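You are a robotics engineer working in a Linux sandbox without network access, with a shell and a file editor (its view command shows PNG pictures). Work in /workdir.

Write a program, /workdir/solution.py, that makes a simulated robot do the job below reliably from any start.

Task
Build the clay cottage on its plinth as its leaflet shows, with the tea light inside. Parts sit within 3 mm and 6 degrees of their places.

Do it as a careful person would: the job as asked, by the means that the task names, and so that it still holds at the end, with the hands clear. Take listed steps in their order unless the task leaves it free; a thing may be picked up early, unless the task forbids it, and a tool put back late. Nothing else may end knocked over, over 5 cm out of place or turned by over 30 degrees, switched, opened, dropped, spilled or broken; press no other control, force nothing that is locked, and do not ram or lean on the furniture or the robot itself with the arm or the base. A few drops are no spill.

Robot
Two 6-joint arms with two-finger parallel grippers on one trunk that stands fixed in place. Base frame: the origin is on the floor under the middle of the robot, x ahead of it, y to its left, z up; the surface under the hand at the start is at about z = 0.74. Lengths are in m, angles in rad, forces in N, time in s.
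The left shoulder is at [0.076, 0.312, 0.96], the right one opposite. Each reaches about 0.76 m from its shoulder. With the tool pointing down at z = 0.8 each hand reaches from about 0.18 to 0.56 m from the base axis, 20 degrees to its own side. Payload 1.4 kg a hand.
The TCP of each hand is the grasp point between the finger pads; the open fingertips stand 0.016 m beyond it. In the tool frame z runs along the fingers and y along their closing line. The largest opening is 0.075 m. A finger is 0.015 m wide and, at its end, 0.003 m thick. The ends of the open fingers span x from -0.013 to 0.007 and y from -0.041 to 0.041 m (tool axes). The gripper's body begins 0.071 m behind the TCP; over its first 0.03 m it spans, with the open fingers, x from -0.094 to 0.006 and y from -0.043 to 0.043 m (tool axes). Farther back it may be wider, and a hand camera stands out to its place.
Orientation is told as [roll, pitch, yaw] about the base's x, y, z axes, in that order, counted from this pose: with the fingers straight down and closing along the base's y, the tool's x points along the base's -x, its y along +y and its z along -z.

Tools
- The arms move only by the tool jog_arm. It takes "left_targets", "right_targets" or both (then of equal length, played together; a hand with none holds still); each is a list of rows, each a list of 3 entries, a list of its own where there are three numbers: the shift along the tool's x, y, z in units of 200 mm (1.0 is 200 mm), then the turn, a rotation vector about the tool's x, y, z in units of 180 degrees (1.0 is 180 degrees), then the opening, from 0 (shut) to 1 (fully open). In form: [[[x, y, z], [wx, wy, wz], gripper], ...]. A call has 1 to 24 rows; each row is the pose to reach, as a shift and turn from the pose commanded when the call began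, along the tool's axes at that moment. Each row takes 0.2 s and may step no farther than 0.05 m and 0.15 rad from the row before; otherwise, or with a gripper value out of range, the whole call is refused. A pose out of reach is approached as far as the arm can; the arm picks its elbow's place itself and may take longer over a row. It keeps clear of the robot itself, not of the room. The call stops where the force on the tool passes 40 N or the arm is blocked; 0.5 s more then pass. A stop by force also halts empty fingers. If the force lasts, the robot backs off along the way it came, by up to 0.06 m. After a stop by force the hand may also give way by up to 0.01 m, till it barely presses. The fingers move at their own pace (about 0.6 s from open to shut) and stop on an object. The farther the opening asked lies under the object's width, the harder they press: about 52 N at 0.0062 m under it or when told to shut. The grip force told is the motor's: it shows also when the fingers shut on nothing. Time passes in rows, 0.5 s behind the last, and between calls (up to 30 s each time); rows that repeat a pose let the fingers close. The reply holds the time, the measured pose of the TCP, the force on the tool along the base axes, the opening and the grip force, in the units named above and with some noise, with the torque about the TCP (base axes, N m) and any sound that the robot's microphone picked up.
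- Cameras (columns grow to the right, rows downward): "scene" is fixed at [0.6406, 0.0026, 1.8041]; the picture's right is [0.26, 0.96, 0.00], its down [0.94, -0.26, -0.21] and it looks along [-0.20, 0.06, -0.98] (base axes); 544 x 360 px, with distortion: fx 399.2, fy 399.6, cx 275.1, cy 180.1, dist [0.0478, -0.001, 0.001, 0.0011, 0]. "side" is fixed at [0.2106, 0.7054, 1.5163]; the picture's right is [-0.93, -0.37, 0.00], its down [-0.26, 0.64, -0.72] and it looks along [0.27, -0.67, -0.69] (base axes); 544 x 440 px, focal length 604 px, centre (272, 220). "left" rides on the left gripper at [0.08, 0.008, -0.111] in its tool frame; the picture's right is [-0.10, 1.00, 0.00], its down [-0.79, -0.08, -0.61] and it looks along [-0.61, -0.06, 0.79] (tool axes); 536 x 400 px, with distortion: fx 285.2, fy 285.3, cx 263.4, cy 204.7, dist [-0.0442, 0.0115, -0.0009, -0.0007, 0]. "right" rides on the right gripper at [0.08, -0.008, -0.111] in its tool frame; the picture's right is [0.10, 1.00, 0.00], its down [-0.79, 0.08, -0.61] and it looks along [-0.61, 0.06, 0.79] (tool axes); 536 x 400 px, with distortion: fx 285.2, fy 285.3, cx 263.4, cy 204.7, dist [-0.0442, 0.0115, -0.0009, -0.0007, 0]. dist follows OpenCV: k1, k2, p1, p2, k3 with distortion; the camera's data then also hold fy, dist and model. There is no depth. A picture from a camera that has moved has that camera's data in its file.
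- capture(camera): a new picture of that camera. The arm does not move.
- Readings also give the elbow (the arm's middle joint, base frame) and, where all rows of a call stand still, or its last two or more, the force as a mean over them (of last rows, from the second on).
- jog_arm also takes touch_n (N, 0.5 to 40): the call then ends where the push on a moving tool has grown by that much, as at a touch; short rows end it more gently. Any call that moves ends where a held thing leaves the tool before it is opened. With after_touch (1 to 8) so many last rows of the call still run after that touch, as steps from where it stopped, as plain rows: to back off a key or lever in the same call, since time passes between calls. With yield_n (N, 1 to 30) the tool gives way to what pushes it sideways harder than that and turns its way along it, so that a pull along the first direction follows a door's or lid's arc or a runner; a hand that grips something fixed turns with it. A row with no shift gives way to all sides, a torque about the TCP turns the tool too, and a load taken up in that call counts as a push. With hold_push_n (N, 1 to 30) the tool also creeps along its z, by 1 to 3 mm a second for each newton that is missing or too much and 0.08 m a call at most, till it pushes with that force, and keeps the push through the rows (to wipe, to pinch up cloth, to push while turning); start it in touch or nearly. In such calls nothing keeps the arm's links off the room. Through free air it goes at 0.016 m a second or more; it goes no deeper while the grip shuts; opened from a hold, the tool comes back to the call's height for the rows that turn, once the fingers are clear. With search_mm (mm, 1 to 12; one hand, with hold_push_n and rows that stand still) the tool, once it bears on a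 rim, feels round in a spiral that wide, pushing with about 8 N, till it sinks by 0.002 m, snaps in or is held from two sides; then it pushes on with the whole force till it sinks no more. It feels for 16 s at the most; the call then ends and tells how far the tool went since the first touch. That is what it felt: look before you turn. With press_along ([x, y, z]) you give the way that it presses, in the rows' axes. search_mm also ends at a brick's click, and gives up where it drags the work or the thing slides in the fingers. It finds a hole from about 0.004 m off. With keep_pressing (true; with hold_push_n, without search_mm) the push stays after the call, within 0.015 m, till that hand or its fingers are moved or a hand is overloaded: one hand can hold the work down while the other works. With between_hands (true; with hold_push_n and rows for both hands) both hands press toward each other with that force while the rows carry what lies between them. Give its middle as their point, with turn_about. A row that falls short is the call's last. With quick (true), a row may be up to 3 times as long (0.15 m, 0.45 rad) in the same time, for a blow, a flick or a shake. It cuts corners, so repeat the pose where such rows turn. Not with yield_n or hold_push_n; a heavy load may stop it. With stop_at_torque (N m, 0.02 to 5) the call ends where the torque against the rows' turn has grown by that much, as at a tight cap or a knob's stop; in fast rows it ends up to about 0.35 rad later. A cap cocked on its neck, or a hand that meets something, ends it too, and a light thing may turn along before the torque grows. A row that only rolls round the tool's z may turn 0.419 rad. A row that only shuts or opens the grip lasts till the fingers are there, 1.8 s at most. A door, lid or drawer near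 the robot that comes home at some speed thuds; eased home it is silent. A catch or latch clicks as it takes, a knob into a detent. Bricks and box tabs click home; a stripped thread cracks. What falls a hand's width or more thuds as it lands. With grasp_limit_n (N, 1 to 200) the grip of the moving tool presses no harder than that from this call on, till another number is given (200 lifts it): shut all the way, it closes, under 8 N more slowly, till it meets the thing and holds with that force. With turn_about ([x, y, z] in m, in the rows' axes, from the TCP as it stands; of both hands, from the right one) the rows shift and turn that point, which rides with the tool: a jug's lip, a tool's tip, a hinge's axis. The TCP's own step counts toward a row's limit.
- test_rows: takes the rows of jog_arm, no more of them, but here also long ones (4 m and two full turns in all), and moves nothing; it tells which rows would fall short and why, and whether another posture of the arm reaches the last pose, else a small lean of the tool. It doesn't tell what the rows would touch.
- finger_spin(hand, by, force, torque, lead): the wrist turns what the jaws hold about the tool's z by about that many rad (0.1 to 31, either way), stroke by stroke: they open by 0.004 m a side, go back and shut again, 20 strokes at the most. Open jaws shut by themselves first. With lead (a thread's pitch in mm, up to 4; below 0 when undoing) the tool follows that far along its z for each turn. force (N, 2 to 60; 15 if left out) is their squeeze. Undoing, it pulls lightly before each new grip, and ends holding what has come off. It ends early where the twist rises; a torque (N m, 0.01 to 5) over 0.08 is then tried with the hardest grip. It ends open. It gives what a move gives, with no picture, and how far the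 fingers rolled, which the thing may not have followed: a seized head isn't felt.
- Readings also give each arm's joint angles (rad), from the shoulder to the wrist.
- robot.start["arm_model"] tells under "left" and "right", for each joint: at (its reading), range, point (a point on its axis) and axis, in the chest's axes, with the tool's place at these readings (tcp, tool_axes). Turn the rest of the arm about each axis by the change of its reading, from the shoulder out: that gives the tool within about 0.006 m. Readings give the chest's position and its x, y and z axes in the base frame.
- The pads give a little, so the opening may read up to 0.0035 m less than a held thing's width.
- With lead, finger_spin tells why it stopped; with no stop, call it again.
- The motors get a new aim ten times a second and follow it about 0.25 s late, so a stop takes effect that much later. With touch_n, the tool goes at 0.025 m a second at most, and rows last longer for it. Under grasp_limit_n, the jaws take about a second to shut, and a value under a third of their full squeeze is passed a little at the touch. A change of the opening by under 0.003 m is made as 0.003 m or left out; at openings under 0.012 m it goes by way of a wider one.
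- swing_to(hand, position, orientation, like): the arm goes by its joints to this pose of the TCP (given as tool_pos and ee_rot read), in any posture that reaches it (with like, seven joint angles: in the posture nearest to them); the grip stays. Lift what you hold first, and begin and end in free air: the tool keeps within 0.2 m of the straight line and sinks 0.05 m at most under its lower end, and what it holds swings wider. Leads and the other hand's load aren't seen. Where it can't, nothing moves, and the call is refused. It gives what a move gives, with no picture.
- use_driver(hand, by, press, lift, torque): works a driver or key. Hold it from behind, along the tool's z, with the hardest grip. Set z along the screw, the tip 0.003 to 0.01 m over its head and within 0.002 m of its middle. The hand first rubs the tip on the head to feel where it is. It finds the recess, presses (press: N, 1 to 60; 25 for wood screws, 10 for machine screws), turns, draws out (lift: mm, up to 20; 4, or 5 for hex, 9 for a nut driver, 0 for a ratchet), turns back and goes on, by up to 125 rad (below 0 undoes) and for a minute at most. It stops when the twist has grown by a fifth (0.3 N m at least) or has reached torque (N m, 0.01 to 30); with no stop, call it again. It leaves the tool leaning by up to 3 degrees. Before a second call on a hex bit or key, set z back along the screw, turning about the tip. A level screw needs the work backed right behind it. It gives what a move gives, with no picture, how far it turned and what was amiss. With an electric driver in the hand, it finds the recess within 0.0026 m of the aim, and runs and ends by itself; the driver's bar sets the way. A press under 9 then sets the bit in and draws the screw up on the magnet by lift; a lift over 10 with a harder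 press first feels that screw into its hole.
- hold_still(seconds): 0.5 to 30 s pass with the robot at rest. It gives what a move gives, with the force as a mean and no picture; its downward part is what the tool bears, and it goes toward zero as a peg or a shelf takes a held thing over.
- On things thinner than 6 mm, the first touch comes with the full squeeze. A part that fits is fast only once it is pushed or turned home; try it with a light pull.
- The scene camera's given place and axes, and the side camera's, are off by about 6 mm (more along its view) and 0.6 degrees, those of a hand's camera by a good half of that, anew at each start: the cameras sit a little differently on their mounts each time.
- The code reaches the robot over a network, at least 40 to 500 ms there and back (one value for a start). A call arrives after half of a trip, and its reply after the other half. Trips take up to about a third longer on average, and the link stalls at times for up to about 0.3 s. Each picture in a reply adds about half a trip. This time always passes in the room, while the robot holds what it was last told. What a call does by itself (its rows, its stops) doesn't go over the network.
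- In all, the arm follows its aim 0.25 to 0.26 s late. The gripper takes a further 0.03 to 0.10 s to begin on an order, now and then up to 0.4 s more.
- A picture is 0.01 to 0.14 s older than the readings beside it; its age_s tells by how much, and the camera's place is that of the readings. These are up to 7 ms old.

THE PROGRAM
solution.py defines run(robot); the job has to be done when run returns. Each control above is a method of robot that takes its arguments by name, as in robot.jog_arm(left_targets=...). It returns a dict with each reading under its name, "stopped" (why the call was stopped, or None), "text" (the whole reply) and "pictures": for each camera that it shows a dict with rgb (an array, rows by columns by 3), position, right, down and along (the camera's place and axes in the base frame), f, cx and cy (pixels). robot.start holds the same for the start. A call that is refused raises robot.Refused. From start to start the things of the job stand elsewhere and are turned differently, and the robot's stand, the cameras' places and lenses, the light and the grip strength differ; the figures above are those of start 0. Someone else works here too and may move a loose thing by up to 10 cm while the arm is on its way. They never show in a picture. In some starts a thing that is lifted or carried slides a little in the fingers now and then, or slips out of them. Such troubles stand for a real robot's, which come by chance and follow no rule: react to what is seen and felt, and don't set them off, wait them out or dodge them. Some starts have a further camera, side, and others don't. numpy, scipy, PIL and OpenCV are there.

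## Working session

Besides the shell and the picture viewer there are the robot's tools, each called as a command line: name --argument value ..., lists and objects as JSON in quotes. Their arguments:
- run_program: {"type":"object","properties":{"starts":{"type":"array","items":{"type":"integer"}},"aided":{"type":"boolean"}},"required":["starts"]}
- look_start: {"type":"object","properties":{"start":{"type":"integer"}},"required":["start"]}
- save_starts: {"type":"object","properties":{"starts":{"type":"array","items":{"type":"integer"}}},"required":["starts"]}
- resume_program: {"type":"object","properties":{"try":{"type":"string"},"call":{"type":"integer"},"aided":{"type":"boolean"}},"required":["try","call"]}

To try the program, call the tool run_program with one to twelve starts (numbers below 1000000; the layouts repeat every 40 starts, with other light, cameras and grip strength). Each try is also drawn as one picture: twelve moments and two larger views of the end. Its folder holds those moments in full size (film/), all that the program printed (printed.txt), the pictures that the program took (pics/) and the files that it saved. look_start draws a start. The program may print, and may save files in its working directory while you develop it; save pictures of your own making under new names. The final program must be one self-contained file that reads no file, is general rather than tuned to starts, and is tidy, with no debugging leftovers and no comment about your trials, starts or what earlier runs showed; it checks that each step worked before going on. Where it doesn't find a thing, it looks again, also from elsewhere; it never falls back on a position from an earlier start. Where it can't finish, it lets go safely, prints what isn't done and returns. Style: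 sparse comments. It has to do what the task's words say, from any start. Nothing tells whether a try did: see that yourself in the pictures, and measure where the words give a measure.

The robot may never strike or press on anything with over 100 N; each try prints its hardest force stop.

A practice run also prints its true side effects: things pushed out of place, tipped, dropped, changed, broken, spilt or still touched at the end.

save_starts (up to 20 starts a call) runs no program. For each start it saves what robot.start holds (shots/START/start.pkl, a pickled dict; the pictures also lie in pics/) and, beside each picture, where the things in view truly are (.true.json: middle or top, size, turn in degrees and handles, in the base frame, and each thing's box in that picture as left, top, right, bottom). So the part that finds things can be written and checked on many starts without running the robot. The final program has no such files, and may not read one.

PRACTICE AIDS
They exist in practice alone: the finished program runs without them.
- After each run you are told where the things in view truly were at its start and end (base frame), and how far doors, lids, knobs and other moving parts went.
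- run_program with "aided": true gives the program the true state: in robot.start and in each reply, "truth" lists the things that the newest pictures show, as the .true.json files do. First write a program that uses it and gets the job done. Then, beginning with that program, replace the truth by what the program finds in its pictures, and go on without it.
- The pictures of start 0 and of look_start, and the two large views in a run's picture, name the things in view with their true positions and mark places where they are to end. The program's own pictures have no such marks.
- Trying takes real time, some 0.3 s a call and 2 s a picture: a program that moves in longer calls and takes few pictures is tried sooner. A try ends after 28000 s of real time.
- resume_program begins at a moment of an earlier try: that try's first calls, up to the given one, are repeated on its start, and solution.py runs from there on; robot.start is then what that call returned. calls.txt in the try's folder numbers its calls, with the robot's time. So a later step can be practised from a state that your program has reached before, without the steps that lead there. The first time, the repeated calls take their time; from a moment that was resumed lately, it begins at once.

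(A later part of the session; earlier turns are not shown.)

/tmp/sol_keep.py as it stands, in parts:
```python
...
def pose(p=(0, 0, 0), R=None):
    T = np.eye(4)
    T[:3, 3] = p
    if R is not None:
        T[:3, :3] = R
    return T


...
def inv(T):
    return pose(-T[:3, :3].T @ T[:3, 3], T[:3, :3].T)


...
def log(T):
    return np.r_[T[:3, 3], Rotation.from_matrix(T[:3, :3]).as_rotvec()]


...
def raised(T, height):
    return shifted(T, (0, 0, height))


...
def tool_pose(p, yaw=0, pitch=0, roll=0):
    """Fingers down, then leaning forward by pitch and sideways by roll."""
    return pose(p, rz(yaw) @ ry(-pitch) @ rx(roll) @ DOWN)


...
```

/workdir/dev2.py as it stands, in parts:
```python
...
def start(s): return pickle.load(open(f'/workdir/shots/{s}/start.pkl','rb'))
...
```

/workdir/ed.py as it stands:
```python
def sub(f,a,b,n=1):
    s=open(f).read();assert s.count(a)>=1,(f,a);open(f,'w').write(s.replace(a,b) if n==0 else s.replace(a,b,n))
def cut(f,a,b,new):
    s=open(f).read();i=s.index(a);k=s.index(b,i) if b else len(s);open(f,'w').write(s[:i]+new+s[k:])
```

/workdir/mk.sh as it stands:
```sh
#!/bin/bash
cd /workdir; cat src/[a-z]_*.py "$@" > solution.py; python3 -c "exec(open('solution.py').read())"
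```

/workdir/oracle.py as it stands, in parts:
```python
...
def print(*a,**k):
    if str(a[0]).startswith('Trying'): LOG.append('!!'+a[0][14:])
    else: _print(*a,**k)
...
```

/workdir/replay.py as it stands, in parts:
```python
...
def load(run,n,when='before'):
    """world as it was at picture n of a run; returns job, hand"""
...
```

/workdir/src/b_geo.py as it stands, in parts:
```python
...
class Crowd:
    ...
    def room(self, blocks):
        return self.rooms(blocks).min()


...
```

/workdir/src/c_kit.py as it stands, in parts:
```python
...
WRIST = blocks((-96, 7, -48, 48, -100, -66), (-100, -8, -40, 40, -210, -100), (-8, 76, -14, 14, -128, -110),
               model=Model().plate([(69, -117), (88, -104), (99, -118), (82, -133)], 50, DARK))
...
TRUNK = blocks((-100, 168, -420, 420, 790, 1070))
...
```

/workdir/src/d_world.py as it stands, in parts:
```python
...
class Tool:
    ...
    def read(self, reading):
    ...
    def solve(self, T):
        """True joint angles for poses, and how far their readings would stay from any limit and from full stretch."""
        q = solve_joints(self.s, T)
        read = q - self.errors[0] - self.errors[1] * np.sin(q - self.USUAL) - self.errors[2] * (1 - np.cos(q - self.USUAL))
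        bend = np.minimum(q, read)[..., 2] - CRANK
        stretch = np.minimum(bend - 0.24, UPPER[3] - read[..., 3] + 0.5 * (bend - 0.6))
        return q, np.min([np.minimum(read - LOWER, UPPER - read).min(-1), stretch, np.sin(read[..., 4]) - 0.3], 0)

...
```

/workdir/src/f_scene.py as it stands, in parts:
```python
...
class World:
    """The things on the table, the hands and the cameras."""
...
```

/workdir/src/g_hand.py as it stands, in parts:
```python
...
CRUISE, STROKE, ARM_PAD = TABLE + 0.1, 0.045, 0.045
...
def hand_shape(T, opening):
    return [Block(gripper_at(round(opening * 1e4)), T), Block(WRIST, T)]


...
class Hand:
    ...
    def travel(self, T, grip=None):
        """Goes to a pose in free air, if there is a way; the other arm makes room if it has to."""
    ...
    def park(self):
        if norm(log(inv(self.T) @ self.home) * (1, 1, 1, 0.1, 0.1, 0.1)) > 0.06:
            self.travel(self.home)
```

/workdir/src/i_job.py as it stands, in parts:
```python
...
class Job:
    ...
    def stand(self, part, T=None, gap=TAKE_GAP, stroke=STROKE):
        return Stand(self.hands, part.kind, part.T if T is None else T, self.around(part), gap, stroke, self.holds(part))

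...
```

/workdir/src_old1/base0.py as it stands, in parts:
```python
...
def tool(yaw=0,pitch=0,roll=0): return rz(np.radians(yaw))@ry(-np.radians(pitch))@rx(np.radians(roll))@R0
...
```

```bash
cd /workdir && cat > t.py <<'E'
exec(open('replay.py').read())
j,h,e=load('027_start36',146)
w=j.world;p=w['roof 1'];print(p.T.round(3),w['peg board'].T.round(3))
st=j.stand(p)
for hand in j.hands:
  for g in range(len(st.G)):
    T=st.tools[g,0]
    q,r=hand.tool.solve(T);q2,r2=hand.tool.solve(raised(T,STROKE))
    rear=(T[0,:3]@WRIST.verts.T).min()+T[0,3]
    if min(r,r2+0.04)>-0.05:
        low,high,top=(hand_shape(raised(T,hh),st.widths[g]+st.gap) for hh in(0,.02,.04))
        print(hand.side,g,'%.0f'%(st.widths[g]*1e3),round(np.arcsin(-T[2,0])*57.3),q.round(2),'%.2f %.2f rear %.3f'%(r,r2,rear),'flat %.4f tall %.4f'%(st.flat.room(low),st.tall.room(low+high+top[:1])))
print(TRUNK.verts.min(0),TRUNK.verts.max(0),WRIST.verts.min(0),WRIST.verts.max(0))
E
python t.py; grep -n "TRUNK\|WRIST\|LIMBS" src/c_kit.py src/f_scene.py; cat src/f_scene.py
```

```text
[[-0.962 -0.274  0.002  0.189]
 [ 0.274 -0.962  0.005 -0.301]
 [ 0.001  0.006  1.     0.742]
 [ 0.     0.     0.     1.   ]] [[ 0.018  1.     0.007  0.315]
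 [-1.     0.018  0.003 -0.296]
 [ 0.003 -0.007  1.     0.754]
 [ 0.     0.     0.     1.   ]]
left 49 20 60 [1.57 1.46 0.5  0.73 2.55 1.05] -0.04 -0.04 rear -0.004 flat -0.0026 tall -0.1391
left 63 48 38 [ 1.3   1.22  0.88  0.45  1.24 -0.45] 0.23 0.23 rear 0.135 flat 0.0020 tall -0.0408
left 64 48 45 [ 1.28  1.13  1.14  0.16  1.17 -0.43] 0.25 0.25 rear 0.139 flat 0.0017 tall -0.0371
left 65 48 53 [ 1.25  1.09  1.33 -0.1   1.11 -0.39] 0.27 0.27 rear 0.144 flat 0.0014 tall -0.0332
left 66 48 60 [ 1.24  1.08  1.46 -0.36  1.05 -0.33] 0.29 0.29 rear 0.148 flat -0.0140 tall -0.0294
left 80 48 38 [ 1.3   1.22  0.88  0.46  1.24 -0.45] 0.23 0.23 rear 0.135 flat 0.0035 tall -0.0408
left 81 48 45 [ 1.28  1.13  1.14  0.17  1.17 -0.43] 0.25 0.25 rear 0.139 flat 0.0032 tall -0.0371
left 82 48 53 [ 1.25  1.08  1.33 -0.1   1.11 -0.39] 0.27 0.27 rear 0.144 flat 0.0029 tall -0.0332
left 83 48 60 [ 1.24  1.08  1.46 -0.36  1.05 -0.33] 0.29 0.29 rear 0.148 flat -0.0125 tall -0.0294
left 96 48 30 [ 1.29  1.19  0.9   0.6   1.3  -0.5 ] 0.24 0.24 rear 0.140 flat 0.0023 tall -0.0350
left 97 48 38 [ 1.26  1.08  1.17  0.32  1.22 -0.48] 0.27 0.27 rear 0.144 flat 0.0018 tall -0.0315
left 98 48 45 [ 1.24  1.02  1.36  0.06  1.15 -0.46] 0.29 0.29 rear 0.148 flat 0.0015 tall -0.0277
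left 99 48 53 [ 1.22  1.    1.52 -0.19  1.08 -0.42] 0.31 0.31 rear 0.153 flat 0.0012 tall -0.0239
left 100 48 60 [ 1.19  1.    1.63 -0.44  1.01 -0.36] 0.33 0.33 rear 0.157 flat -0.0141 tall -0.0201
left 113 48 30 [ 1.29  1.19  0.9   0.6   1.3  -0.5 ] 0.24 0.24 rear 0.140 flat 0.0038 tall -0.0350
left 114 48 38 [ 1.26  1.08  1.17  0.32  1.22 -0.48] 0.27 0.27 rear 0.144 flat 0.0033 tall -0.0315
left 115 48 45 [ 1.24  1.02  1.36  0.07  1.15 -0.46] 0.29 0.29 rear 0.148 flat 0.0030 tall -0.0277
left 116 48 53 [ 1.22  0.99  1.52 -0.18  1.08 -0.42] 0.31 0.31 rear 0.153 flat 0.0027 tall -0.0239
left 117 48 60 [ 1.19  1.    1.63 -0.44  1.01 -0.36] 0.33 0.33 rear 0.157 flat -0.0126 tall -0.0201
left 132 48 45 [ 1.31  1.27  0.85  0.31  1.2  -0.4 ] 0.22 0.22 rear 0.130 flat 0.0019 tall -0.0464
left 133 48 53 [ 1.29  1.2   1.1   0.01  1.13 -0.36] 0.24 0.24 rear 0.134 flat 0.0016 tall -0.0426
left 134 48 60 [ 1.27  1.17  1.26 -0.26  1.08 -0.31] 0.26 0.26 rear 0.139 flat -0.0138 tall -0.0387
left 149 48 45 [ 1.31  1.27  0.85  0.31  1.2  -0.4 ] 0.22 0.22 rear 0.130 flat 0.0034 tall -0.0464
left 150 48 53 [ 1.29  1.19  1.1   0.01  1.13 -0.36] 0.24 0.24 rear 0.134 flat 0.0031 tall -0.0426
left 151 48 60 [ 1.27  1.17  1.26 -0.26  1.08 -0.31] 0.26 0.26 rear 0.139 flat -0.0123 tall -0.0387
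right 25 20 -38 [-0.15  0.74  2.17  0.88  1.5   0.11] 0.70 0.55 rear 0.180 flat -0.0049 tall -0.0145
right 26 20 -30 [-0.14  0.61  2.29  0.76  1.51  0.12] 0.70 0.65 rear 0.160 flat 0.0040 tall -0.0145
right 27 20 -23 [-0.13  0.48  2.41  0.64  1.52  0.14] 0.66 0.68 rear 0.140 flat 0.0112 tall -0.0345
right 28 20 -15 [-0.11  0.35  2.53  0.53  1.53  0.16] 0.54 0.58 rear 0.120 flat 0.0117 tall -0.0538
right 29 20 -8 [-0.09  0.21  2.65  0.41  1.55  0.18] 0.42 0.48 rear 0.102 flat 0.0123 tall -0.0721
right 30 20 0 [-0.07  0.07  2.76  0.31  1.58  0.21] 0.30 0.38 rear 0.085 flat 0.0131 tall -0.0891
right 31 20 7 [-0.04 -0.07  2.88  0.21  1.61  0.24] 0.18 0.28 rear 0.070 flat 0.0123 tall -0.1044
right 32 20 15 [ 0.01 -0.23  3.    0.12  1.65  0.28] 0.07 0.18 rear 0.056 flat 0.0116 tall -0.1058
right 33 20 22 [ 0.08 -0.4   3.11  0.07  1.71  0.33] -0.04 0.09 rear 0.045 flat 0.0110 tall -0.0944
right 36 20 -38 [-0.15  0.73  2.17  0.88  1.5   0.11] 0.70 0.55 rear 0.180 flat -0.0029 tall -0.0146
right 37 20 -30 [-0.14  0.6   2.29  0.77  1.51  0.12] 0.70 0.64 rear 0.160 flat 0.0060 tall -0.0145
right 38 20 -23 [-0.13  0.47  2.41  0.65  1.52  0.14] 0.66 0.69 rear 0.140 flat 0.0129 tall -0.0345
right 39 20 -15 [-0.11  0.34  2.53  0.54  1.53  0.16] 0.54 0.58 rear 0.120 flat 0.0137 tall -0.0538
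right 40 20 -8 [-0.09  0.2   2.64  0.43  1.55  0.18] 0.42 0.48 rear 0.102 flat 0.0143 tall -0.0721
right 41 20 0 [-0.07  0.06  2.76  0.32  1.58  0.21] 0.30 0.38 rear 0.085 flat 0.0151 tall -0.0891
right 42 20 7 [-0.04 -0.09  2.88  0.22  1.61  0.24] 0.19 0.28 rear 0.070 flat 0.0143 tall -0.1044
right 43 20 15 [ 0.01 -0.24  2.99  0.14  1.65  0.28] 0.07 0.19 rear 0.056 flat 0.0136 tall -0.1058
right 44 20 22 [ 0.08 -0.42  3.1   0.09  1.71  0.33] -0.04 0.10 rear 0.045 flat 0.0130 tall -0.0964
right 50 48 -60 [-1.13  1.02  2.35  0.67  0.97  0.42] 0.55 0.55 rear 0.084 flat -0.0399 tall -0.0463
right 51 48 -52 [-1.1   0.88  2.46  0.55  1.    0.52] 0.57 0.55 rear 0.085 flat -0.0264 tall -0.0545
right 52 48 -45 [-1.06  0.74  2.57  0.44  1.05  0.63] 0.49 0.46 rear 0.088 flat -0.0123 tall -0.0546
right 53 48 -37 [-1.    0.59  2.67  0.35  1.1   0.74] 0.39 0.39 rear 0.092 flat 0.0022 tall -0.0525
right 54 48 -30 [-0.92  0.44  2.76  0.27  1.16  0.86] 0.30 0.32 rear 0.096 flat 0.0027 tall -0.0539
right 55 48 -22 [-0.81  0.29  2.84  0.22  1.24  1.  ] 0.23 0.27 rear 0.102 flat 0.0032 tall -0.0531
right 56 48 -15 [-0.68  0.15  2.9   0.2   1.34  1.15] 0.17 0.23 rear 0.108 flat 0.0038 tall -0.0548
right 57 48 -7 [-0.53  0.03  2.93  0.2   1.45  1.32] 0.13 0.21 rear 0.113 flat 0.0045 tall -0.0548
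right 58 48 0 [-0.35 -0.05  2.95  0.24  1.58  1.5 ] 0.12 0.21 rear 0.116 flat 0.0051 tall -0.0551
right 59 48 8 [-0.16 -0.07  2.93  0.29  1.71  1.69] 0.13 0.22 rear 0.119 flat 0.0044 tall -0.0550
right 60 48 15 [ 0.02 -0.03  2.9   0.36  1.83  1.88] 0.15 0.15 rear 0.123 flat 0.0037 tall -0.0517
right 61 48 23 [0.19 0.05 2.84 0.44 1.92 2.07] -0.03 -0.03 rear 0.127 flat 0.0030 tall -0.0482
right 67 48 -60 [-1.13  1.02  2.36  0.68  0.97  0.42] 0.55 0.55 rear 0.084 flat -0.0384 tall -0.0478
right 68 48 -52 [-1.1   0.87  2.47  0.56  1.    0.52] 0.57 0.55 rear 0.085 flat -0.0249 tall -0.0545
right 69 48 -45 [-1.06  0.73  2.57  0.45  1.05  0.63] 0.49 0.46 rear 0.088 flat -0.0108 tall -0.0546
right 70 48 -37 [-1.    0.58  2.67  0.35  1.1   0.74] 0.39 0.39 rear 0.092 flat 0.0037 tall -0.0525
right 71 48 -30 [-0.92  0.43  2.76  0.28  1.16  0.86] 0.30 0.32 rear 0.096 flat 0.0042 tall -0.0539
right 72 48 -22 [-0.81  0.28  2.84  0.23  1.24  1.  ] 0.23 0.27 rear 0.102 flat 0.0047 tall -0.0532
right 73 48 -15 [-0.68  0.14  2.89  0.21  1.34  1.15] 0.17 0.23 rear 0.108 flat 0.0053 tall -0.0548
right 74 48 -7 [-0.53  0.02  2.93  0.22  1.45  1.32] 0.13 0.21 rear 0.113 flat 0.0060 tall -0.0548
right 75 48 0 [-0.35 -0.06  2.95  0.25  1.58  1.5 ] 0.12 0.21 rear 0.116 flat 0.0066 tall -0.0551
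right 76 48 8 [-0.16 -0.08  2.93  0.31  1.71  1.69] 0.13 0.23 rear 0.119 flat 0.0059 tall -0.0550
right 77 48 15 [ 0.03 -0.04  2.89  0.37  1.83  1.88] 0.15 0.15 rear 0.123 flat 0.0052 tall -0.0517
right 78 48 23 [0.19 0.04 2.84 0.45 1.92 2.07] -0.03 -0.03 rear 0.127 flat 0.0045 tall -0.0482
right 84 48 -60 [-0.99  1.01  2.47  0.5   0.86  0.53] 0.49 0.49 rear 0.093 flat -0.0401 tall -0.0461
right 85 48 -52 [-0.95  0.86  2.58  0.38  0.91  0.65] 0.48 0.43 rear 0.095 flat -0.0266 tall -0.0479
right 86 48 -45 [-0.9   0.71  2.68  0.27  0.96  0.79] 0.38 0.35 rear 0.097 flat -0.0125 tall -0.0482
right 87 48 -37 [-0.82  0.56  2.78  0.18  1.03  0.93] 0.29 0.28 rear 0.101 flat 0.0020 tall -0.0486
right 88 48 -30 [-0.72  0.4   2.86  0.12  1.11  1.08] 0.21 0.23 rear 0.106 flat 0.0025 tall -0.0513
right 89 48 -22 [-0.59  0.25  2.92  0.1   1.2   1.24] 0.15 0.19 rear 0.111 flat 0.0030 tall -0.0531
right 90 48 -15 [-0.43  0.11  2.95  0.12  1.32  1.41] 0.11 0.18 rear 0.118 flat 0.0036 tall -0.0545
right 91 48 -7 [-0.26  0.01  2.96  0.17  1.45  1.59] 0.10 0.19 rear 0.122 flat 0.0043 tall -0.0521
right 92 48 0 [-0.08 -0.03  2.94  0.24  1.58  1.77] 0.12 0.21 rear 0.126 flat 0.0049 tall -0.0485
right 93 48 8 [ 0.1  -0.02  2.89  0.32  1.7   1.95] 0.09 0.09 rear 0.129 flat 0.0042 tall -0.0456
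right 101 48 -60 [-0.99  1.01  2.47  0.51  0.86  0.53] 0.49 0.49 rear 0.093 flat -0.0386 tall -0.0476
right 102 48 -52 [-0.95  0.86  2.58  0.38  0.91  0.65] 0.48 0.43 rear 0.095 flat -0.0251 tall -0.0479
right 103 48 -45 [-0.9   0.7   2.69  0.27  0.96  0.79] 0.38 0.35 rear 0.097 flat -0.0110 tall -0.0482
right 104 48 -37 [-0.82  0.55  2.78  0.19  1.03  0.93] 0.29 0.28 rear 0.101 flat 0.0035 tall -0.0493
right 105 48 -30 [-0.72  0.39  2.86  0.13  1.11  1.08] 0.21 0.23 rear 0.106 flat 0.0040 tall -0.0513
right 106 48 -22 [-0.59  0.24  2.92  0.11  1.2   1.24] 0.15 0.20 rear 0.111 flat 0.0045 tall -0.0531
right 107 48 -15 [-0.43  0.1   2.95  0.13  1.32  1.41] 0.11 0.18 rear 0.118 flat 0.0051 tall -0.0545
right 108 48 -7 [-0.26 -0.    2.96  0.18  1.45  1.59] 0.11 0.19 rear 0.122 flat 0.0058 tall -0.0521
right 109 48 0 [-0.08 -0.05  2.94  0.25  1.58  1.77] 0.13 0.22 rear 0.126 flat 0.0064 tall -0.0485
right 110 48 8 [ 0.1  -0.03  2.89  0.33  1.7   1.95] 0.09 0.09 rear 0.129 flat 0.0057 tall -0.0456
right 118 48 -60 [-1.23  1.04  2.23  0.82  1.05  0.34] 0.59 0.59 rear 0.075 flat -0.0397 tall -0.0409
right 119 48 -52 [-1.21  0.9   2.34  0.7   1.08  0.43] 0.60 0.60 rear 0.076 flat -0.0262 tall -0.0474
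right 120 48 -45 [-1.18  0.76  2.45  0.59  1.12  0.51] 0.61 0.58 rear 0.079 flat -0.0121 tall -0.0538
right 121 48 -37 [-1.13  0.62  2.55  0.48  1.16  0.61] 0.51 0.50 rear 0.082 flat 0.0024 tall -0.0545
right 122 48 -30 [-1.07  0.48  2.65  0.4   1.22  0.71] 0.41 0.43 rear 0.087 flat 0.0029 tall -0.0551
right 123 48 -22 [-0.99  0.34  2.74  0.32  1.28  0.82] 0.33 0.36 rear 0.093 flat 0.0034 tall -0.0545
right 124 48 -15 [-0.89  0.21  2.82  0.27  1.36  0.94] 0.25 0.30 rear 0.099 flat 0.0040 tall -0.0553
right 125 48 -7 [-0.76  0.08  2.88  0.24  1.46  1.08] 0.18 0.26 rear 0.103 flat 0.0047 tall -0.0546
right 126 48 0 [-0.61 -0.02  2.92  0.24  1.58  1.24] 0.14 0.23 rear 0.107 flat 0.0053 tall -0.0549
right 127 48 8 [-0.43 -0.08  2.94  0.26  1.71  1.42] 0.12 0.22 rear 0.110 flat 0.0046 tall -0.0551
right 128 48 15 [-0.24 -0.08  2.94  0.3   1.84  1.61] 0.13 0.22 rear 0.113 flat 0.0039 tall -0.0547
right 129 48 23 [-0.05 -0.03  2.91  0.36  1.96  1.82] 0.16 0.22 rear 0.117 flat 0.0032 tall -0.0551
right 130 48 30 [0.12 0.08 2.85 0.43 2.06 2.02] 0.01 0.01 rear 0.121 flat 0.0027 tall -0.0537
right 135 48 -60 [-1.23  1.03  2.24  0.82  1.05  0.34] 0.59 0.59 rear 0.075 flat -0.0382 tall -0.0415
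right 136 48 -52 [-1.21  0.9   2.35  0.7   1.08  0.43] 0.60 0.60 rear 0.076 flat -0.0247 tall -0.0484
right 137 48 -45 [-1.18  0.76  2.45  0.59  1.12  0.51] 0.61 0.58 rear 0.079 flat -0.0106 tall -0.0538
right 138 48 -37 [-1.13  0.62  2.55  0.49  1.16  0.61] 0.51 0.50 rear 0.082 flat 0.0039 tall -0.0545
right 139 48 -30 [-1.07  0.47  2.65  0.4   1.22  0.71] 0.41 0.43 rear 0.087 flat 0.0044 tall -0.0552
right 140 48 -22 [-0.99  0.33  2.74  0.33  1.28  0.82] 0.33 0.36 rear 0.093 flat 0.0049 tall -0.0545
right 141 48 -15 [-0.89  0.2   2.82  0.28  1.36  0.94] 0.25 0.30 rear 0.099 flat 0.0055 tall -0.0553
right 142 48 -7 [-0.76  0.07  2.88  0.25  1.46  1.08] 0.19 0.26 rear 0.103 flat 0.0062 tall -0.0546
right 143 48 0 [-0.61 -0.03  2.92  0.25  1.58  1.24] 0.14 0.23 rear 0.107 flat 0.0068 tall -0.0549
right 144 48 8 [-0.43 -0.09  2.94  0.27  1.71  1.42] 0.12 0.22 rear 0.110 flat 0.0061 tall -0.0551
right 145 48 15 [-0.24 -0.1   2.93  0.31  1.84  1.61] 0.13 0.23 rear 0.113 flat 0.0054 tall -0.0546
right 146 48 23 [-0.05 -0.04  2.9   0.37  1.96  1.82] 0.16 0.22 rear 0.117 flat 0.0047 tall -0.0551
right 147 48 30 [0.12 0.07 2.85 0.44 2.06 2.02] 0.01 0.01 rear 0.121 flat 0.0042 tall -0.0537
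right 152 48 -60 [ 0.76  1.08  2.09  0.96  2.03 -0.28] 0.58 0.52 rear 0.160 flat -0.0410 tall -0.0184
right 153 48 -53 [ 0.74  0.94  2.2   0.84  2.   -0.35] 0.59 0.59 rear 0.158 flat -0.0275 tall -0.0198
right 154 48 -45 [ 0.72  0.81  2.31  0.72  1.97 -0.43] 0.60 0.60 rear 0.156 flat -0.0135 tall -0.0214
right 155 48 -38 [ 0.68  0.68  2.42  0.61  1.93 -0.5 ] 0.62 0.62 rear 0.154 flat -0.0057 tall -0.0232
right 156 48 -30 [ 0.64  0.54  2.52  0.51  1.88 -0.58] 0.54 0.55 rear 0.152 flat 0.0001 tall -0.0252
right 157 48 -23 [ 0.58  0.41  2.62  0.42  1.83 -0.67] 0.45 0.47 rear 0.149 flat 0.0031 tall -0.0273
right 158 48 -15 [ 0.51  0.28  2.71  0.34  1.76 -0.77] 0.35 0.40 rear 0.146 flat 0.0037 tall -0.0295
right 159 48 -8 [ 0.41  0.16  2.79  0.28  1.68 -0.88] 0.27 0.34 rear 0.143 flat 0.0044 tall -0.0317
right 160 48 0 [ 0.29  0.05  2.86  0.24  1.58 -1.  ] 0.20 0.28 rear 0.138 flat 0.0051 tall -0.0363
right 161 48 7 [ 0.14 -0.04  2.91  0.22  1.46 -1.15] 0.15 0.24 rear 0.133 flat 0.0044 tall -0.0372
right 162 48 15 [-0.03 -0.09  2.94  0.22  1.32 -1.31] 0.12 0.22 rear 0.129 flat 0.0037 tall -0.0411
right 163 48 22 [-0.21 -0.08  2.95  0.25  1.18 -1.5 ] 0.11 0.21 rear 0.126 flat 0.0031 tall -0.0448
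right 164 48 30 [-0.4  -0.01  2.93  0.29  1.06 -1.71] 0.14 0.22 rear 0.122 flat 0.0025 tall -0.0483
right 165 48 37 [-0.58  0.12  2.88  0.37  0.96 -1.94] 0.14 0.14 rear 0.115 flat 0.0021 tall -0.0515
right 169 48 -60 [ 0.76  1.07  2.09  0.96  2.03 -0.28] 0.58 0.51 rear 0.160 flat -0.0395 tall -0.0184
right 170 48 -53 [ 0.74  0.94  2.2   0.84  2.   -0.35] 0.59 0.59 rear 0.158 flat -0.0260 tall -0.0198
right 171 48 -45 [ 0.72  0.8   2.31  0.73  1.97 -0.43] 0.60 0.60 rear 0.156 flat -0.0120 tall -0.0214
right 172 48 -38 [ 0.68  0.67  2.42  0.62  1.93 -0.5 ] 0.62 0.62 rear 0.154 flat -0.0042 tall -0.0232
right 173 48 -30 [ 0.64  0.54  2.52  0.52  1.88 -0.58] 0.54 0.55 rear 0.152 flat 0.0001 tall -0.0252
right 174 48 -23 [ 0.58  0.4   2.62  0.43  1.83 -0.67] 0.45 0.47 rear 0.149 flat 0.0046 tall -0.0273
right 175 48 -15 [ 0.51  0.27  2.71  0.35  1.76 -0.77] 0.35 0.40 rear 0.146 flat 0.0052 tall -0.0295
right 176 48 -8 [ 0.41  0.15  2.79  0.29  1.68 -0.88] 0.27 0.34 rear 0.143 flat 0.0059 tall -0.0317
right 177 48 0 [ 0.29  0.04  2.86  0.25  1.58 -1.  ] 0.20 0.29 rear 0.138 flat 0.0066 tall -0.0363
right 178 48 7 [ 0.14 -0.05  2.91  0.23  1.46 -1.15] 0.15 0.25 rear 0.133 flat 0.0059 tall -0.0372
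right 179 48 15 [-0.03 -0.1   2.94  0.24  1.32 -1.31] 0.12 0.22 rear 0.129 flat 0.0052 tall -0.0411
right 180 48 22 [-0.21 -0.09  2.95  0.26  1.18 -1.5 ] 0.12 0.21 rear 0.126 flat 0.0046 tall -0.0448
right 181 48 30 [-0.4  -0.02  2.93  0.31  1.06 -1.71] 0.14 0.23 rear 0.122 flat 0.0040 tall -0.0483
right 182 48 37 [-0.58  0.11  2.88  0.38  0.96 -1.94] 0.14 0.14 rear 0.115 flat 0.0036 tall -0.0515
right 186 48 -60 [ 0.82  1.11  1.95  1.08  1.97 -0.25] 0.50 0.40 rear 0.169 flat -0.0412 tall -0.0090
right 187 48 -53 [ 0.81  0.98  2.06  0.96  1.95 -0.31] 0.61 0.51 rear 0.168 flat -0.0277 tall -0.0104
right 188 48 -45 [ 0.79  0.85  2.17  0.84  1.92 -0.37] 0.62 0.60 rear 0.166 flat -0.0137 tall -0.0121
right 189 48 -38 [ 0.76  0.72  2.28  0.72  1.89 -0.43] 0.64 0.64 rear 0.163 flat -0.0036 tall -0.0139
right 190 48 -30 [ 0.73  0.6   2.39  0.61  1.84 -0.5 ] 0.65 0.65 rear 0.161 flat -0.0006 tall -0.0159
right 191 48 -23 [ 0.68  0.47  2.5   0.51  1.79 -0.57] 0.57 0.59 rear 0.158 flat 0.0030 tall -0.0180
right 192 48 -15 [ 0.63  0.35  2.6   0.41  1.73 -0.65] 0.47 0.51 rear 0.156 flat 0.0035 tall -0.0202
right 193 48 -8 [ 0.55  0.23  2.69  0.32  1.66 -0.73] 0.37 0.43 rear 0.152 flat 0.0042 tall -0.0224
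right 194 48 0 [ 0.46  0.12  2.78  0.25  1.57 -0.83] 0.28 0.35 rear 0.147 flat 0.0049 tall -0.0270
right 195 48 7 [ 0.35  0.02  2.85  0.19  1.47 -0.94] 0.21 0.29 rear 0.143 flat 0.0042 tall -0.0314
right 196 48 15 [ 0.21 -0.05  2.91  0.16  1.34 -1.07] 0.15 0.24 rear 0.139 flat 0.0035 tall -0.0353
right 197 48 22 [ 0.05 -0.08  2.95  0.14  1.2  -1.22] 0.11 0.20 rear 0.135 flat 0.0029 tall -0.0363
right 198 48 30 [-0.13 -0.05  2.97  0.14  1.06 -1.4 ] 0.09 0.19 rear 0.131 flat 0.0023 tall -0.0426
right 199 48 37 [-0.31  0.04  2.95  0.17  0.92 -1.61] 0.11 0.19 rear 0.125 flat 0.0019 tall -0.0476
right 200 48 45 [-0.48  0.19  2.9   0.25  0.81 -1.85] 0.16 0.21 rear 0.118 flat 0.0015 tall -0.0471
right 201 48 52 [-0.63  0.36  2.83  0.37  0.73 -2.11] -0.03 -0.03 rear 0.113 flat 0.0013 tall -0.0475
right 203 48 -60 [ 0.82  1.11  1.95  1.09  1.97 -0.25] 0.49 0.40 rear 0.169 flat -0.0397 tall -0.0090
right 204 48 -53 [ 0.81  0.98  2.06  0.96  1.95 -0.31] 0.61 0.50 rear 0.168 flat -0.0262 tall -0.0104
right 205 48 -45 [ 0.79  0.85  2.17  0.84  1.92 -0.37] 0.62 0.60 rear 0.166 flat -0.0122 tall -0.0121
right 206 48 -38 [ 0.76  0.72  2.29  0.73  1.89 -0.43] 0.64 0.64 rear 0.163 flat -0.0036 tall -0.0139
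right 207 48 -30 [ 0.73  0.59  2.39  0.62  1.84 -0.5 ] 0.65 0.65 rear 0.161 flat -0.0005 tall -0.0159
right 208 48 -23 [ 0.68  0.46  2.5   0.51  1.79 -0.57] 0.57 0.59 rear 0.158 flat 0.0045 tall -0.0180
right 209 48 -15 [ 0.63  0.34  2.6   0.42  1.73 -0.65] 0.47 0.51 rear 0.156 flat 0.0050 tall -0.0202
right 210 48 -8 [ 0.55  0.22  2.69  0.33  1.66 -0.73] 0.37 0.43 rear 0.152 flat 0.0057 tall -0.0224
right 211 48 0 [ 0.46  0.11  2.78  0.26  1.57 -0.83] 0.29 0.36 rear 0.147 flat 0.0064 tall -0.0270
right 212 48 7 [ 0.35  0.01  2.85  0.21  1.47 -0.94] 0.21 0.30 rear 0.143 flat 0.0057 tall -0.0314
right 213 48 15 [ 0.21 -0.06  2.91  0.17  1.34 -1.07] 0.15 0.24 rear 0.139 flat 0.0050 tall -0.0353
right 214 48 22 [ 0.05 -0.09  2.95  0.15  1.2  -1.22] 0.11 0.21 rear 0.135 flat 0.0044 tall -0.0363
right 215 48 30 [-0.13 -0.06  2.97  0.15  1.06 -1.4 ] 0.10 0.19 rear 0.131 flat 0.0038 tall -0.0426
right 216 48 37 [-0.31  0.03  2.95  0.19  0.92 -1.61] 0.11 0.19 rear 0.125 flat 0.0034 tall -0.0476
right 217 48 45 [-0.48  0.17  2.9   0.26  0.81 -1.85] 0.16 0.22 rear 0.118 flat 0.0030 tall -0.0471
right 218 48 52 [-0.63  0.35  2.83  0.38  0.73 -2.11] -0.03 -0.03 rear 0.113 flat 0.0028 tall -0.0475
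right 220 48 -60 [ 0.68  1.05  2.22  0.83  2.09 -0.34] 0.54 0.54 rear 0.151 flat -0.0408 tall -0.0277
right 221 48 -53 [ 0.66  0.91  2.33  0.71  2.06 -0.42] 0.56 0.56 rear 0.149 flat -0.0274 tall -0.0291
right 222 48 -45 [ 0.63  0.78  2.44  0.6   2.03 -0.51] 0.58 0.58 rear 0.147 flat -0.0133 tall -0.0307
right 223 48 -38 [ 0.58  0.64  2.54  0.49  1.98 -0.6 ] 0.52 0.51 rear 0.145 flat -0.0020 tall -0.0325
right 224 48 -30 [ 0.52  0.5   2.64  0.4   1.93 -0.7 ] 0.42 0.43 rear 0.142 flat 0.0026 tall -0.0345
right 225 48 -23 [ 0.45  0.36  2.73  0.33  1.87 -0.81] 0.33 0.37 rear 0.140 flat 0.0033 tall -0.0366
right 226 48 -15 [ 0.35  0.22  2.81  0.27  1.79 -0.93] 0.25 0.31 rear 0.137 flat 0.0039 tall -0.0388
right 227 48 -8 [ 0.22  0.09  2.87  0.24  1.69 -1.07] 0.19 0.26 rear 0.133 flat 0.0046 tall -0.0411
right 228 48 0 [ 0.07 -0.01  2.92  0.24  1.58 -1.22] 0.14 0.23 rear 0.128 flat 0.0053 tall -0.0437
right 229 48 7 [-0.11 -0.08  2.94  0.26  1.45 -1.4 ] 0.12 0.22 rear 0.124 flat 0.0046 tall -0.0465
right 230 48 15 [-0.3  -0.09  2.94  0.29  1.31 -1.59] 0.12 0.22 rear 0.120 flat 0.0039 tall -0.0504
right 231 48 22 [-0.49 -0.03  2.91  0.35  1.19 -1.79] 0.15 0.24 rear 0.117 flat 0.0033 tall -0.0541
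right 232 48 30 [-0.66  0.07  2.86  0.42  1.09 -2.  ] 0.08 0.08 rear 0.113 flat 0.0027 tall -0.0541
right 237 48 -60 [ 0.68  1.05  2.22  0.83  2.09 -0.34] 0.54 0.54 rear 0.151 flat -0.0393 tall -0.0277
right 238 48 -53 [ 0.66  0.91  2.33  0.71  2.06 -0.42] 0.56 0.56 rear 0.149 flat -0.0259 tall -0.0291
right 239 48 -45 [ 0.63  0.77  2.44  0.6   2.03 -0.51] 0.58 0.58 rear 0.147 flat -0.0118 tall -0.0307
right 240 48 -38 [ 0.58  0.63  2.54  0.5   1.98 -0.6 ] 0.52 0.51 rear 0.145 flat -0.0020 tall -0.0325
right 241 48 -30 [ 0.52  0.49  2.64  0.41  1.93 -0.7 ] 0.42 0.43 rear 0.142 flat 0.0026 tall -0.0345
right 242 48 -23 [ 0.45  0.35  2.73  0.34  1.87 -0.81] 0.33 0.37 rear 0.140 flat 0.0048 tall -0.0366
right 243 48 -15 [ 0.35  0.21  2.81  0.28  1.79 -0.93] 0.26 0.31 rear 0.137 flat 0.0054 tall -0.0388
right 244 48 -8 [ 0.22  0.08  2.87  0.25  1.69 -1.07] 0.19 0.27 rear 0.133 flat 0.0061 tall -0.0411
right 245 48 0 [ 0.07 -0.02  2.92  0.25  1.58 -1.22] 0.15 0.24 rear 0.128 flat 0.0068 tall -0.0437
right 246 48 7 [-0.1  -0.09  2.94  0.27  1.45 -1.4 ] 0.12 0.22 rear 0.124 flat 0.0061 tall -0.0465
right 247 48 15 [-0.3  -0.1   2.94  0.31  1.31 -1.59] 0.13 0.23 rear 0.120 flat 0.0054 tall -0.0504
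right 248 48 22 [-0.49 -0.05  2.91  0.36  1.19 -1.79] 0.15 0.25 rear 0.117 flat 0.0048 tall -0.0541
right 249 48 30 [-0.66  0.06  2.86  0.44  1.09 -2.  ] 0.08 0.08 rear 0.113 flat 0.0042 tall -0.0541
[-0.1  -0.42  0.79] [0.168 0.42  1.07 ] [-0.1   -0.048 -0.21 ] [ 0.099  0.048 -0.066]
src/c_kit.py:82:WRIST = blocks((-96, 7, -48, 48, -100, -66), (-100, -8, -40, 40, -210, -100), (-8, 76, -14, 14, -128, -110),
src/c_kit.py:84:LIMBS = {1: blocks((-40, 40, -45, 45, -40, 300)), 2: blocks((-95, 30, -40, 40, -35, 270)), 3: blocks((-35, 35, -42, 42, -35, 100))}
src/c_kit.py:86:TRUNK = blocks((-100, 168, -420, 420, 790, 1070))
src/f_scene.py:39:        return [body for body in (*self.things.values(), *self.leaflets, *self.clutter, Block(TRUNK, np.eye(4))) if body.known]


# ---------------------------------------------------------------- the table

STILL, NUDGED, SHOVED = spread(0.03, 0.03), spread(2, 2.5), spread(7, 9)
ON_BOARD, ON_PLINTH = spread((0.8, 0.5, 0.3), (1, 0.4, 0.7)), spread((0.35, 0.35, 0.2), (0.6, 0.3, 0.5))
PLANTED, IN_FINGERS = spread(0.25, 3), spread((0.12, 0.05, 0.12), (0.08, 0.15, 0.08))
PUSHED, SLIPPED = spread((0.8, 0.2, 0.8), (0.5, 3, 0.5)), spread((4, 0.5, 5), (1, 12, 1))


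def camera_pose(picture):
    u, _, v = np.linalg.svd(np.c_[picture['right'], picture['down'], picture['along']])
    return pose(picture['position'], u @ v)


class World:
    """The things on the table, the hands and the cameras."""

    def __init__(self, robot):
        self.robot, self.filter = robot, Filter()
        self.rng = np.random.default_rng(0)
        self.things = {name: Frame(self.filter, name, MODELS[name.rstrip(' 12')]) for name in ['plinth', *STORE, *PARTS]}
        self.plinth = self.things['plinth']
        for board, slots in STORE.items():
            for name, local in slots.items():
                self[name].put(self[board], local, ON_BOARD)
        self.hands = [Hand(self, side) for side in SIGN]
        self.overhead = Frame(self.filter, 'scene')
        self.overhead.put(None, camera_pose(robot.start['pictures']['scene']), spread((4, 4, 8), 0.45))
        self.top, self.leaflets, self.clutter = None, [], []

    def __getitem__(self, name):
        return self.things[name]

    def other(self, hand):
        return self.hands[hand is self.hands[0]]

    def bodies(self):
        return [body for body in (*self.things.values(), *self.leaflets, *self.clutter, Block(TRUNK, np.eye(4))) if body.known]

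    def crowd(self, ignore=(), extra=()):
        return Crowd([body for body in (*self.bodies(), *extra) if body not in ignore])

    def view(self, hand=None):
        camera = hand.camera if hand else self.overhead
        picture = self.robot.capture(camera=camera.name)['pictures'][camera.name]
        screens = [Block(STAND, np.eye(4))]
        for h in self.hands:
            if h is hand:
                h.tool.read(solve_joints(h.s, camera_pose(picture) @ inv(camera_mount(h.s))))
            screens += [h.body] if h is hand else h.shape()
        return View(camera, picture, [*self.things.values(), *self.leaflets], screens)

    def socket(self, part):
        """The pose that the nearest place on its board or on the plinth gives a part."""
        places = PLACES[part.kind] if part.parent is self.plinth else [STORE[part.parent.name][part.name]]
        if part.kind == 'chimney' and part.parent is self['ridge'].parent is self.plinth:
            places = [self['ridge'].local @ ON_RIDGE]
        gaps = [inv(part.local) @ place @ S for place in places for S in symmetry(part.kind)]
        gap = min(gaps, key=lambda gap: norm(log(gap) * (1, 1, 1, 0.03, 0.03, 0.03)))
        return part.local @ gap @ pose(R=rz(-heading(gap) * (part.kind in ROUND)))

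    def seat(self, part, tilt=np.eye(4)):
        """Takes a part to stand in its nearest place, within the play that it has there."""
        play = ON_BOARD if part.parent is not self.plinth else PLANTED if part.kind in TREES else ON_PLINTH
        part.put(part.parent, self.socket(part) @ tilt, play)

    def strays(self, thing):
        """The ways in which a thing may have moved, from the likeliest on, each with the proof that it needs."""
        def loosen(sd):
            return functools.partial(thing.loosen, sd)

        def lean(angle):
            return functools.partial(self.seat, thing, spot(0, 0, 4) @ pose(R=rx(angle * DEG)) @ spot(0, 0, -4))

        if isinstance(thing.parent, Tool):
            return [(0.9, loosen(PUSHED)), (1.8, loosen(SLIPPED))]
        if thing.parent is None:
            upright = np.abs(thing.T[2, :3])
            return [(proof, loosen(sd * np.r_[1.1 - upright, 0.05 + upright / 2])) for proof, sd in [(0.5, NUDGED), (1, SHOVED)]]
        most = 5.7 if thing.parent is self.plinth else 8.5
        leans = [(0.7, lean(angle)) for angle in (-most, most) if thing.kind in PLATES]
        free = [(1.2, loosen(NUDGED)), (2, loosen(SHOVED))] if thing.parent is self.plinth else []
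        return [(0.2, lean(0)), *leans, *free]

    def look(self, hand=None, focus=()):
        """Takes a picture and fits all that should show in it. Only what is held or in focus may have moved."""
        view, things = self.view(hand), [thing for thing in self.things.values() if thing.known]
        held = [h.held for h in self.hands if h.held]
        for thing in things:
            thing.loosen(IN_FINGERS if thing in held else STILL)
        suspects = [([thing for thing in things if thing not in held], [(1, hand.tool.loosen)])] if hand else []
        for thing in filter({*focus, *held}.__contains__, things):
            suspects.append(([thing] + [part for part in things if part.parent is thing], self.strays(thing)))
        view.explain(things, suspects)
        return view

    def face(self, view, roof):
        """Tells a roof's eaves from its top by the dormer's blue window. Returns whether that showed."""
        window = np.array([(7.8 - 0.56 * z, y, 15.3 + z) for y in (-3, 0, 3) for z in (-1.5, 0, 1)]) * MM
        for half_turns in 0, 1:
            T = roof.T @ spot(0, 0, 0, 180 * half_turns)
            if np.mean(view.likeness(view.lens.pick(view.flat, view.lens.pixel(app(inv(view.camera.T) @ T, window))), BLUE, 1.5) > 0.4) > 0.5:
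                if half_turns:
                    roof.put(None, T, NUDGED * (1, 1, 0.2, 0.1, 0.1, 1))
                    view.match([roof])
                return True
        return False

    def floor(self, point):
        """The height of whatever a loose part would lie on there."""
        for thing in self.things.values():
            if thing.known and thing.name not in PARTS and np.all(np.abs(app(inv(thing.T), point)[:2]) < thing.model.verts.max(0)[:2]):
                return thing.T[2, 3]
        return TABLE

    def unseen(self, view, see_through=()):
        """The pixels that lie off the table, or are taken by what is known."""
        view.refresh()
        taken = np.isin(view.item, [k for k, body in enumerate(view.shown) if body not in see_through])
        return (cv2.dilate(np.uint8(taken), np.ones((5, 5))) > 0) | (cv2.dilate(np.uint8(view.over(self.top)), np.ones((7, 7))) == 0)

    def survey(self):
        """Learns from above where the table ends and what stands on it, the large things first."""
        self.leaflets = []
        view = self.view()
        self.top = view.table_top()
        for name in 'plinth', *STORE:
            self.spot(view, self[name])
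        self.leaflets = list(view.leaflets(self.unseen(view)))
        view.bodies += self.leaflets
        self.clutter = view.clutter(self.unseen(view), 0.075)
        view.bodies += self.clutter
        for name in 'tea light', 'roof 1', 'roof 2':
            self.spot(view, self[name])
        self.clutter += view.clutter(self.unseen(view), 0.03)
        return view

    def unclutter(self, thing):
        """Forgets the clutter that has turned out to be this thing."""
        self.clutter = [block for block in self.clutter if norm((app(block.T, block.model.middle) - thing.T[:3, 3])[:2]) > thing.model.radius]

    def spot(self, view, thing):
        """Searches a picture for a thing that is missing and stands upright."""
        if thing.known:
            return True
        stored = {self[name]: local for name, local in STORE.get(thing.name, {}).items() if self[name].parent is thing}
        group = [(thing.model, np.eye(4))] + [(part.model, local) for part, local in stored.items()]
        attitudes = [rz(angle * DEG) for angle in np.arange(0, 360, 360 if thing.kind in ROUND else 7.5)]
        floors = [self[name] for name in ('plinth', *STORE) if thing.name in PARTS and thing.last_seen is not None]
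        score, T = view.search(group, attitudes, self.unseen(view, floors), self.floor)
        if score < 0.42:
            return False
        thing.put(None, T, spread((60, 60, 0.7), (0.15, 0.15, 20)))
        thing.seen_at(T, view.camera, spread((4, 4, 30), (10, 10, 4)))
        view.match([thing, *stored])
        return True
```

```bash
cd /workdir && (python oracle.py 'range(0,20)' > v/or_a.txt 2>&1 &) ; (python oracle.py 'range(20,40)' > v/or_b.txt 2>&1 &) ; grep -l test_rows exp*.py exp/* old/* 2>/dev/null; grep -rh "robot's body" runs/*/log.txt runs/*/printed.txt | cut -c1-330 | sort | uniq -c | sort -rn | head -12; sed -n 76,90p src/c_kit.py
```

```text
exp_arms.py
exp_ctl.py
exp/e1.py
      1 1167 TEXT None ["right hand out of reach, approached as far as the arm can: row 1 (row 1: the arm would meet the robot's body; short by 0.015 m and 0.0 rad)", "right joints allow a turn about the tool's z of: [1.745, -1.92]"]
      1 1166 TEXT None ["right hand out of reach, approached as far as the arm can: row 2 (row 2: the arm would meet the robot's body; short by 0.009 m and 0.0 rad)", "right joints allow a turn about the tool's z of: [1.745, -1.92]"]
      1 1039 TEXT None ["left hand out of reach, approached as far as the arm can: row 1 (row 1: the arm would meet the robot's body; short by 0.008 m and 0.0 rad)", "left joints allow a turn about the tool's z of: [0.0, -0.349]"]
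      1  488 TEXT None ["left hand out of reach, approached as far as the arm can: row 5 (row 5: the arm would meet the robot's body; short by 0.004 m and 0.0 rad)", "left joints allow a turn about the tool's z of: [1.92, 0.0]"]
      1  462 TEXT None ["left hand out of reach, approached as far as the arm can: row 1 (row 1: the arm would meet the robot's body; short by 0.004 m and 0.017 rad)", "left joints allow a turn about the tool's z of: [0.0, -0.698]"]
      1  461 TEXT None ["left hand out of reach, approached as far as the arm can: row 18 (row 18: the arm would meet the robot's body; short by 0.004 m and 0.017 rad)", "left joints allow a turn about the tool's z of: [0.0, -0.698]"]
      1  291 TEXT None ["right hand out of reach, approached as far as the arm can: row 17 (row 17: the arm would meet the robot's body; short by 0.004 m and 0.017 rad)", "right joints allow a turn about the tool's z of: [2.269, -0.524]"]
      1  131 TEXT None ["left hand out of reach, approached as far as the arm can: row 2 (row 2: the arm would meet the robot's body; short by 0.004 m and 0.0 rad)", "left joints allow a turn about the tool's z of: [0.0, -2.269]"]

def on_peg(radius, length, mat):
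    return Model().lathe([(radius - 1, 0), (radius, 1.2), (radius, length)], mat, 12)


GRIPPER = gripper()
WRIST = blocks((-96, 7, -48, 48, -100, -66), (-100, -8, -40, 40, -210, -100), (-8, 76, -14, 14, -128, -110),
               model=Model().plate([(69, -117), (88, -104), (99, -118), (82, -133)], 50, DARK))
LIMBS = {1: blocks((-40, 40, -45, 45, -40, 300)), 2: blocks((-95, 30, -40, 40, -35, 270)), 3: blocks((-35, 35, -42, 42, -35, 100))}
STAND = blocks((-100, 130, -420, 420, 800, 900), (0, 120, 240, 360, 900, 1030), (0, 120, -360, -240, 900, 1030))
TRUNK = blocks((-100, 168, -420, 420, 790, 1070))

MODELS = {
    'plinth': plinth(),
    'slotted board': board(98, 73, [slot(52 * a, y, length, 9.4) for a in (-1, 1) for y, length in [(55, 79), (0, 59)]]
```

View /workdir/start0/pics/000_side.png

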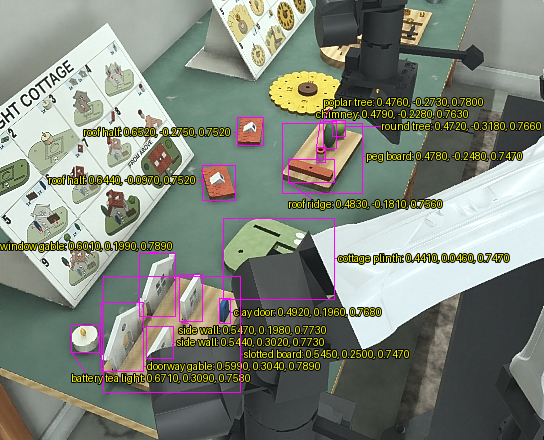

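```bash
cd /workdir && cat exp_arms.py | head -60; grep -n "test_rows" -A6 exp_ctl.py exp/e1.py | head -40; ls runs | head -60 | tr '\n' ' '
```

```text
import pickle,re
FAR=0.12
def run(robot):
    w=World(robot);L,R=w.hands;rng=np.random.default_rng(int(abs(robot.start['left_tool_pos'][0])*1e5));out=[]
    for h in w.hands: h.park()
    for trial in range(5):
        A,B=(L,R) if trial%2 else (R,L)   # A stands, B is tested
        for h in w.hands: h.park()
        while 1:
            T=tool_pose((rng.uniform(0.33,0.48),rng.uniform(-0.08,0.08),0.93),rng.uniform(-3,3),rng.uniform(-0.2,0.7),rng.uniform(-0.3,0.3))
            if solve_joints(A.s,T)[1]>0.2: break
        op=rng.choice([0.012,0.075]);A.travel(T,op);A.set_grip(op)
        sa=arm_shape(A.s,A.tool.reading,A.opening);cr=Crowd(sa,0);n=0
        while n<45:
            p=T[:3,3]+(0,0,0.05);d=rng.normal(0,1,3)*(1,1,0.4);d/=norm(d)
            Rm=tool_pose((0,0,0),rng.uniform(-3,3),rng.uniform(-0.3,0.7),rng.uniform(-0.3,0.3))[:3,:3]
            c=p+rng.normal(0,0.03,3)-Rm@(-0.03,0,-0.07)
            Ts=[pose(c+d*r,Rm) for r in np.arange(0.36,0.02,-0.004)];q,room=solve_joints(B.s,np.array(Ts))
            lo,hi=0,len(Ts)-1;f=lambda k:cr.room(arm_shape(B.s,q[k],0.075))
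            if f(lo)<0.04 or f(hi)>0.005: continue
            while hi-lo>1:
                m=(lo+hi)//2
                if f(m)>0.005: lo=m
                else: hi=m
            if hi<24 or room[hi-23:hi+1].min()<0.1 or min(t[2,3] for t in Ts[hi-23:hi+1])<0.8: continue
            Ts=Ts[hi-23:hi+1];rows=[[(x[:3]/0.2).tolist(),(x[3:]/np.pi).tolist(),1.0] for x in [log(inv(B.order)@t) for t in Ts]]
            try: r=robot.test_rows(**{B.side+'_targets':rows})
            except robot.Refused as e: r={'text':'REFUSED '+str(e)}
            n+=1;out.append(dict(A=(A.s,A.tool.reading,A.opening),Aord=A.order,B=B.s,q=q[hi-23:hi+1],text=r['text']))
    pickle.dump(out,open('arms.pkl','wb'));print(out[0]['text'][:600])
exp_ctl.py:7:        try: r=robot.r.test_rows(**{hand.side+'_targets':[[(d[:3]/0.2).tolist(),(d[3:]/np.pi).tolist(),0.5]]});t=r['text']
exp_ctl.py-8-        except robot.Refused as e: t='REFUSED '+str(e)
exp_ctl.py-9-        D.append(dict(tag=tag,s=hand.s,order=hand.order,T=T,qo=w.other(hand).tool.reading,text=t));pickle.dump(D,open('ctl.pkl','wb'))
exp_ctl.py-10-    def rnd(lo,hi,s,yaws=(-2,2)):
exp_ctl.py-11-        while True:
exp_ctl.py-12-            T=tool_pose(rng.uniform(lo,hi),rng.uniform(*yaws),rng.uniform(-35,50)*DEG,rng.uniform(-25,25)*DEG)
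exp_ctl.py-13-            if w.hands[s<0].tool.solve(T)[1]>0.1: return T
--
exp/e1.py:9:    print(robot.test_rows(right_targets=[[[0,0,2.0],[0,0,0],1.0]]))
exp/e1.py-10-    A.go([0.55,0.0,0.98],tool(10,65));cap('right','leaf')
exp/e1.py-11-    A.go([0.62,0.0,0.95],tool(10,65));cap('right','leaf')
exp/e1.py-12-    A.go([0.62,0.0,0.88],tool(10,65));cap('right','leaf')
exp/e1.py-13-    A.go([0.45,-0.05,0.95],tool(10,30))
exp/e1.py-14-    A.go([0.44,0.04,0.86],tool(40,0));cap('right','plinth')
exp/e1.py-15-    A.go([0.44,0.04,0.80],tool(40,0));cap('right','plinth')
002_start1 004_start0 005_start0 006_start38 007_start38 008_start38 009_start38 010_start38 011_start38 011_start78 012_start0 012_start12 012_start38 013_start12 013_start2 013_start28 013_start38 013_start39 013_start4 014_start0 014_start2 014_start4 015_start0 015_start1 015_start10 015_start11 015_start28 015_start3 015_start39 015_start5 015_start6 015_start7 015_start8 015_start9 016_start1 016_start38 016_start4 016_start6 017_start4 017_start6 018_start4 019_start4 020_start4 020_start47 021_start4 022_start28 022_start3 022_start5 022_start6 022_start7 022_start9 023_start13 023_start14 023_start15 023_start16 023_start17 023_start18 023_start19 023_start20 023_start21 
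```

```bash
cd /workdir && cat > exp_body.py <<'E'
import pickle,re
def run(robot):
    w=World(robot);rng=np.random.default_rng(int(abs(robot.start['left_tool_pos'][0])*1e5));out=[]
    for h in w.hands: h.park()
    for B in w.hands:
      for yy in 0.3,0.1:
        B.travel(tool_pose((0.36,yy*B.s,0.9),0,0))
        n=0
        while n<(220 if yy>0.2 else 120):
            y=B.s*(rng.uniform(0.15,0.55) if yy>0.2 else rng.uniform(-0.2,0.15));z=rng.choice([0.757,0.77,0.8,0.85,0.9,0.96])
            Rm=tool_pose((0,0,0),rng.uniform(-3,3),rng.uniform(-0.9,0.9),rng.uniform(-0.15,0.15))[:3,:3]
            Ts=np.array([pose((x,y,z),Rm) for x in np.arange(0.42,0.0,-0.006)]);q,room=B.tool.solve(Ts)
            rear=(Ts[:,0,:3]@WRIST.verts.T).min(-1)+Ts[:,0,3]
            k=np.flatnonzero(rear<0.205)[0]
            if k==0 or k+24>len(Ts) or room[k:k+8].min()<0.05: continue
            Ts=Ts[k:k+24];rows=[[(x[:3]/0.2).tolist(),(x[3:]/np.pi).tolist(),0.5] for x in [log(inv(B.order)@t) for t in Ts]]
            try: r=robot.test_rows(**{B.side+'_targets':rows})
            except robot.Refused as e: r={'text':'REFUSED '+str(e)}
            n+=1;out.append(dict(s=B.s,Ts=Ts,text=r['text']))
      B.park()
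    pickle.dump(out,open('body.pkl','wb'));print(out[0]['text'][:600])
E
./mk.sh exp_body.py; cat v/or_a.txt v/or_b.txt | cut -c1-60
```

```text
(no output)
```

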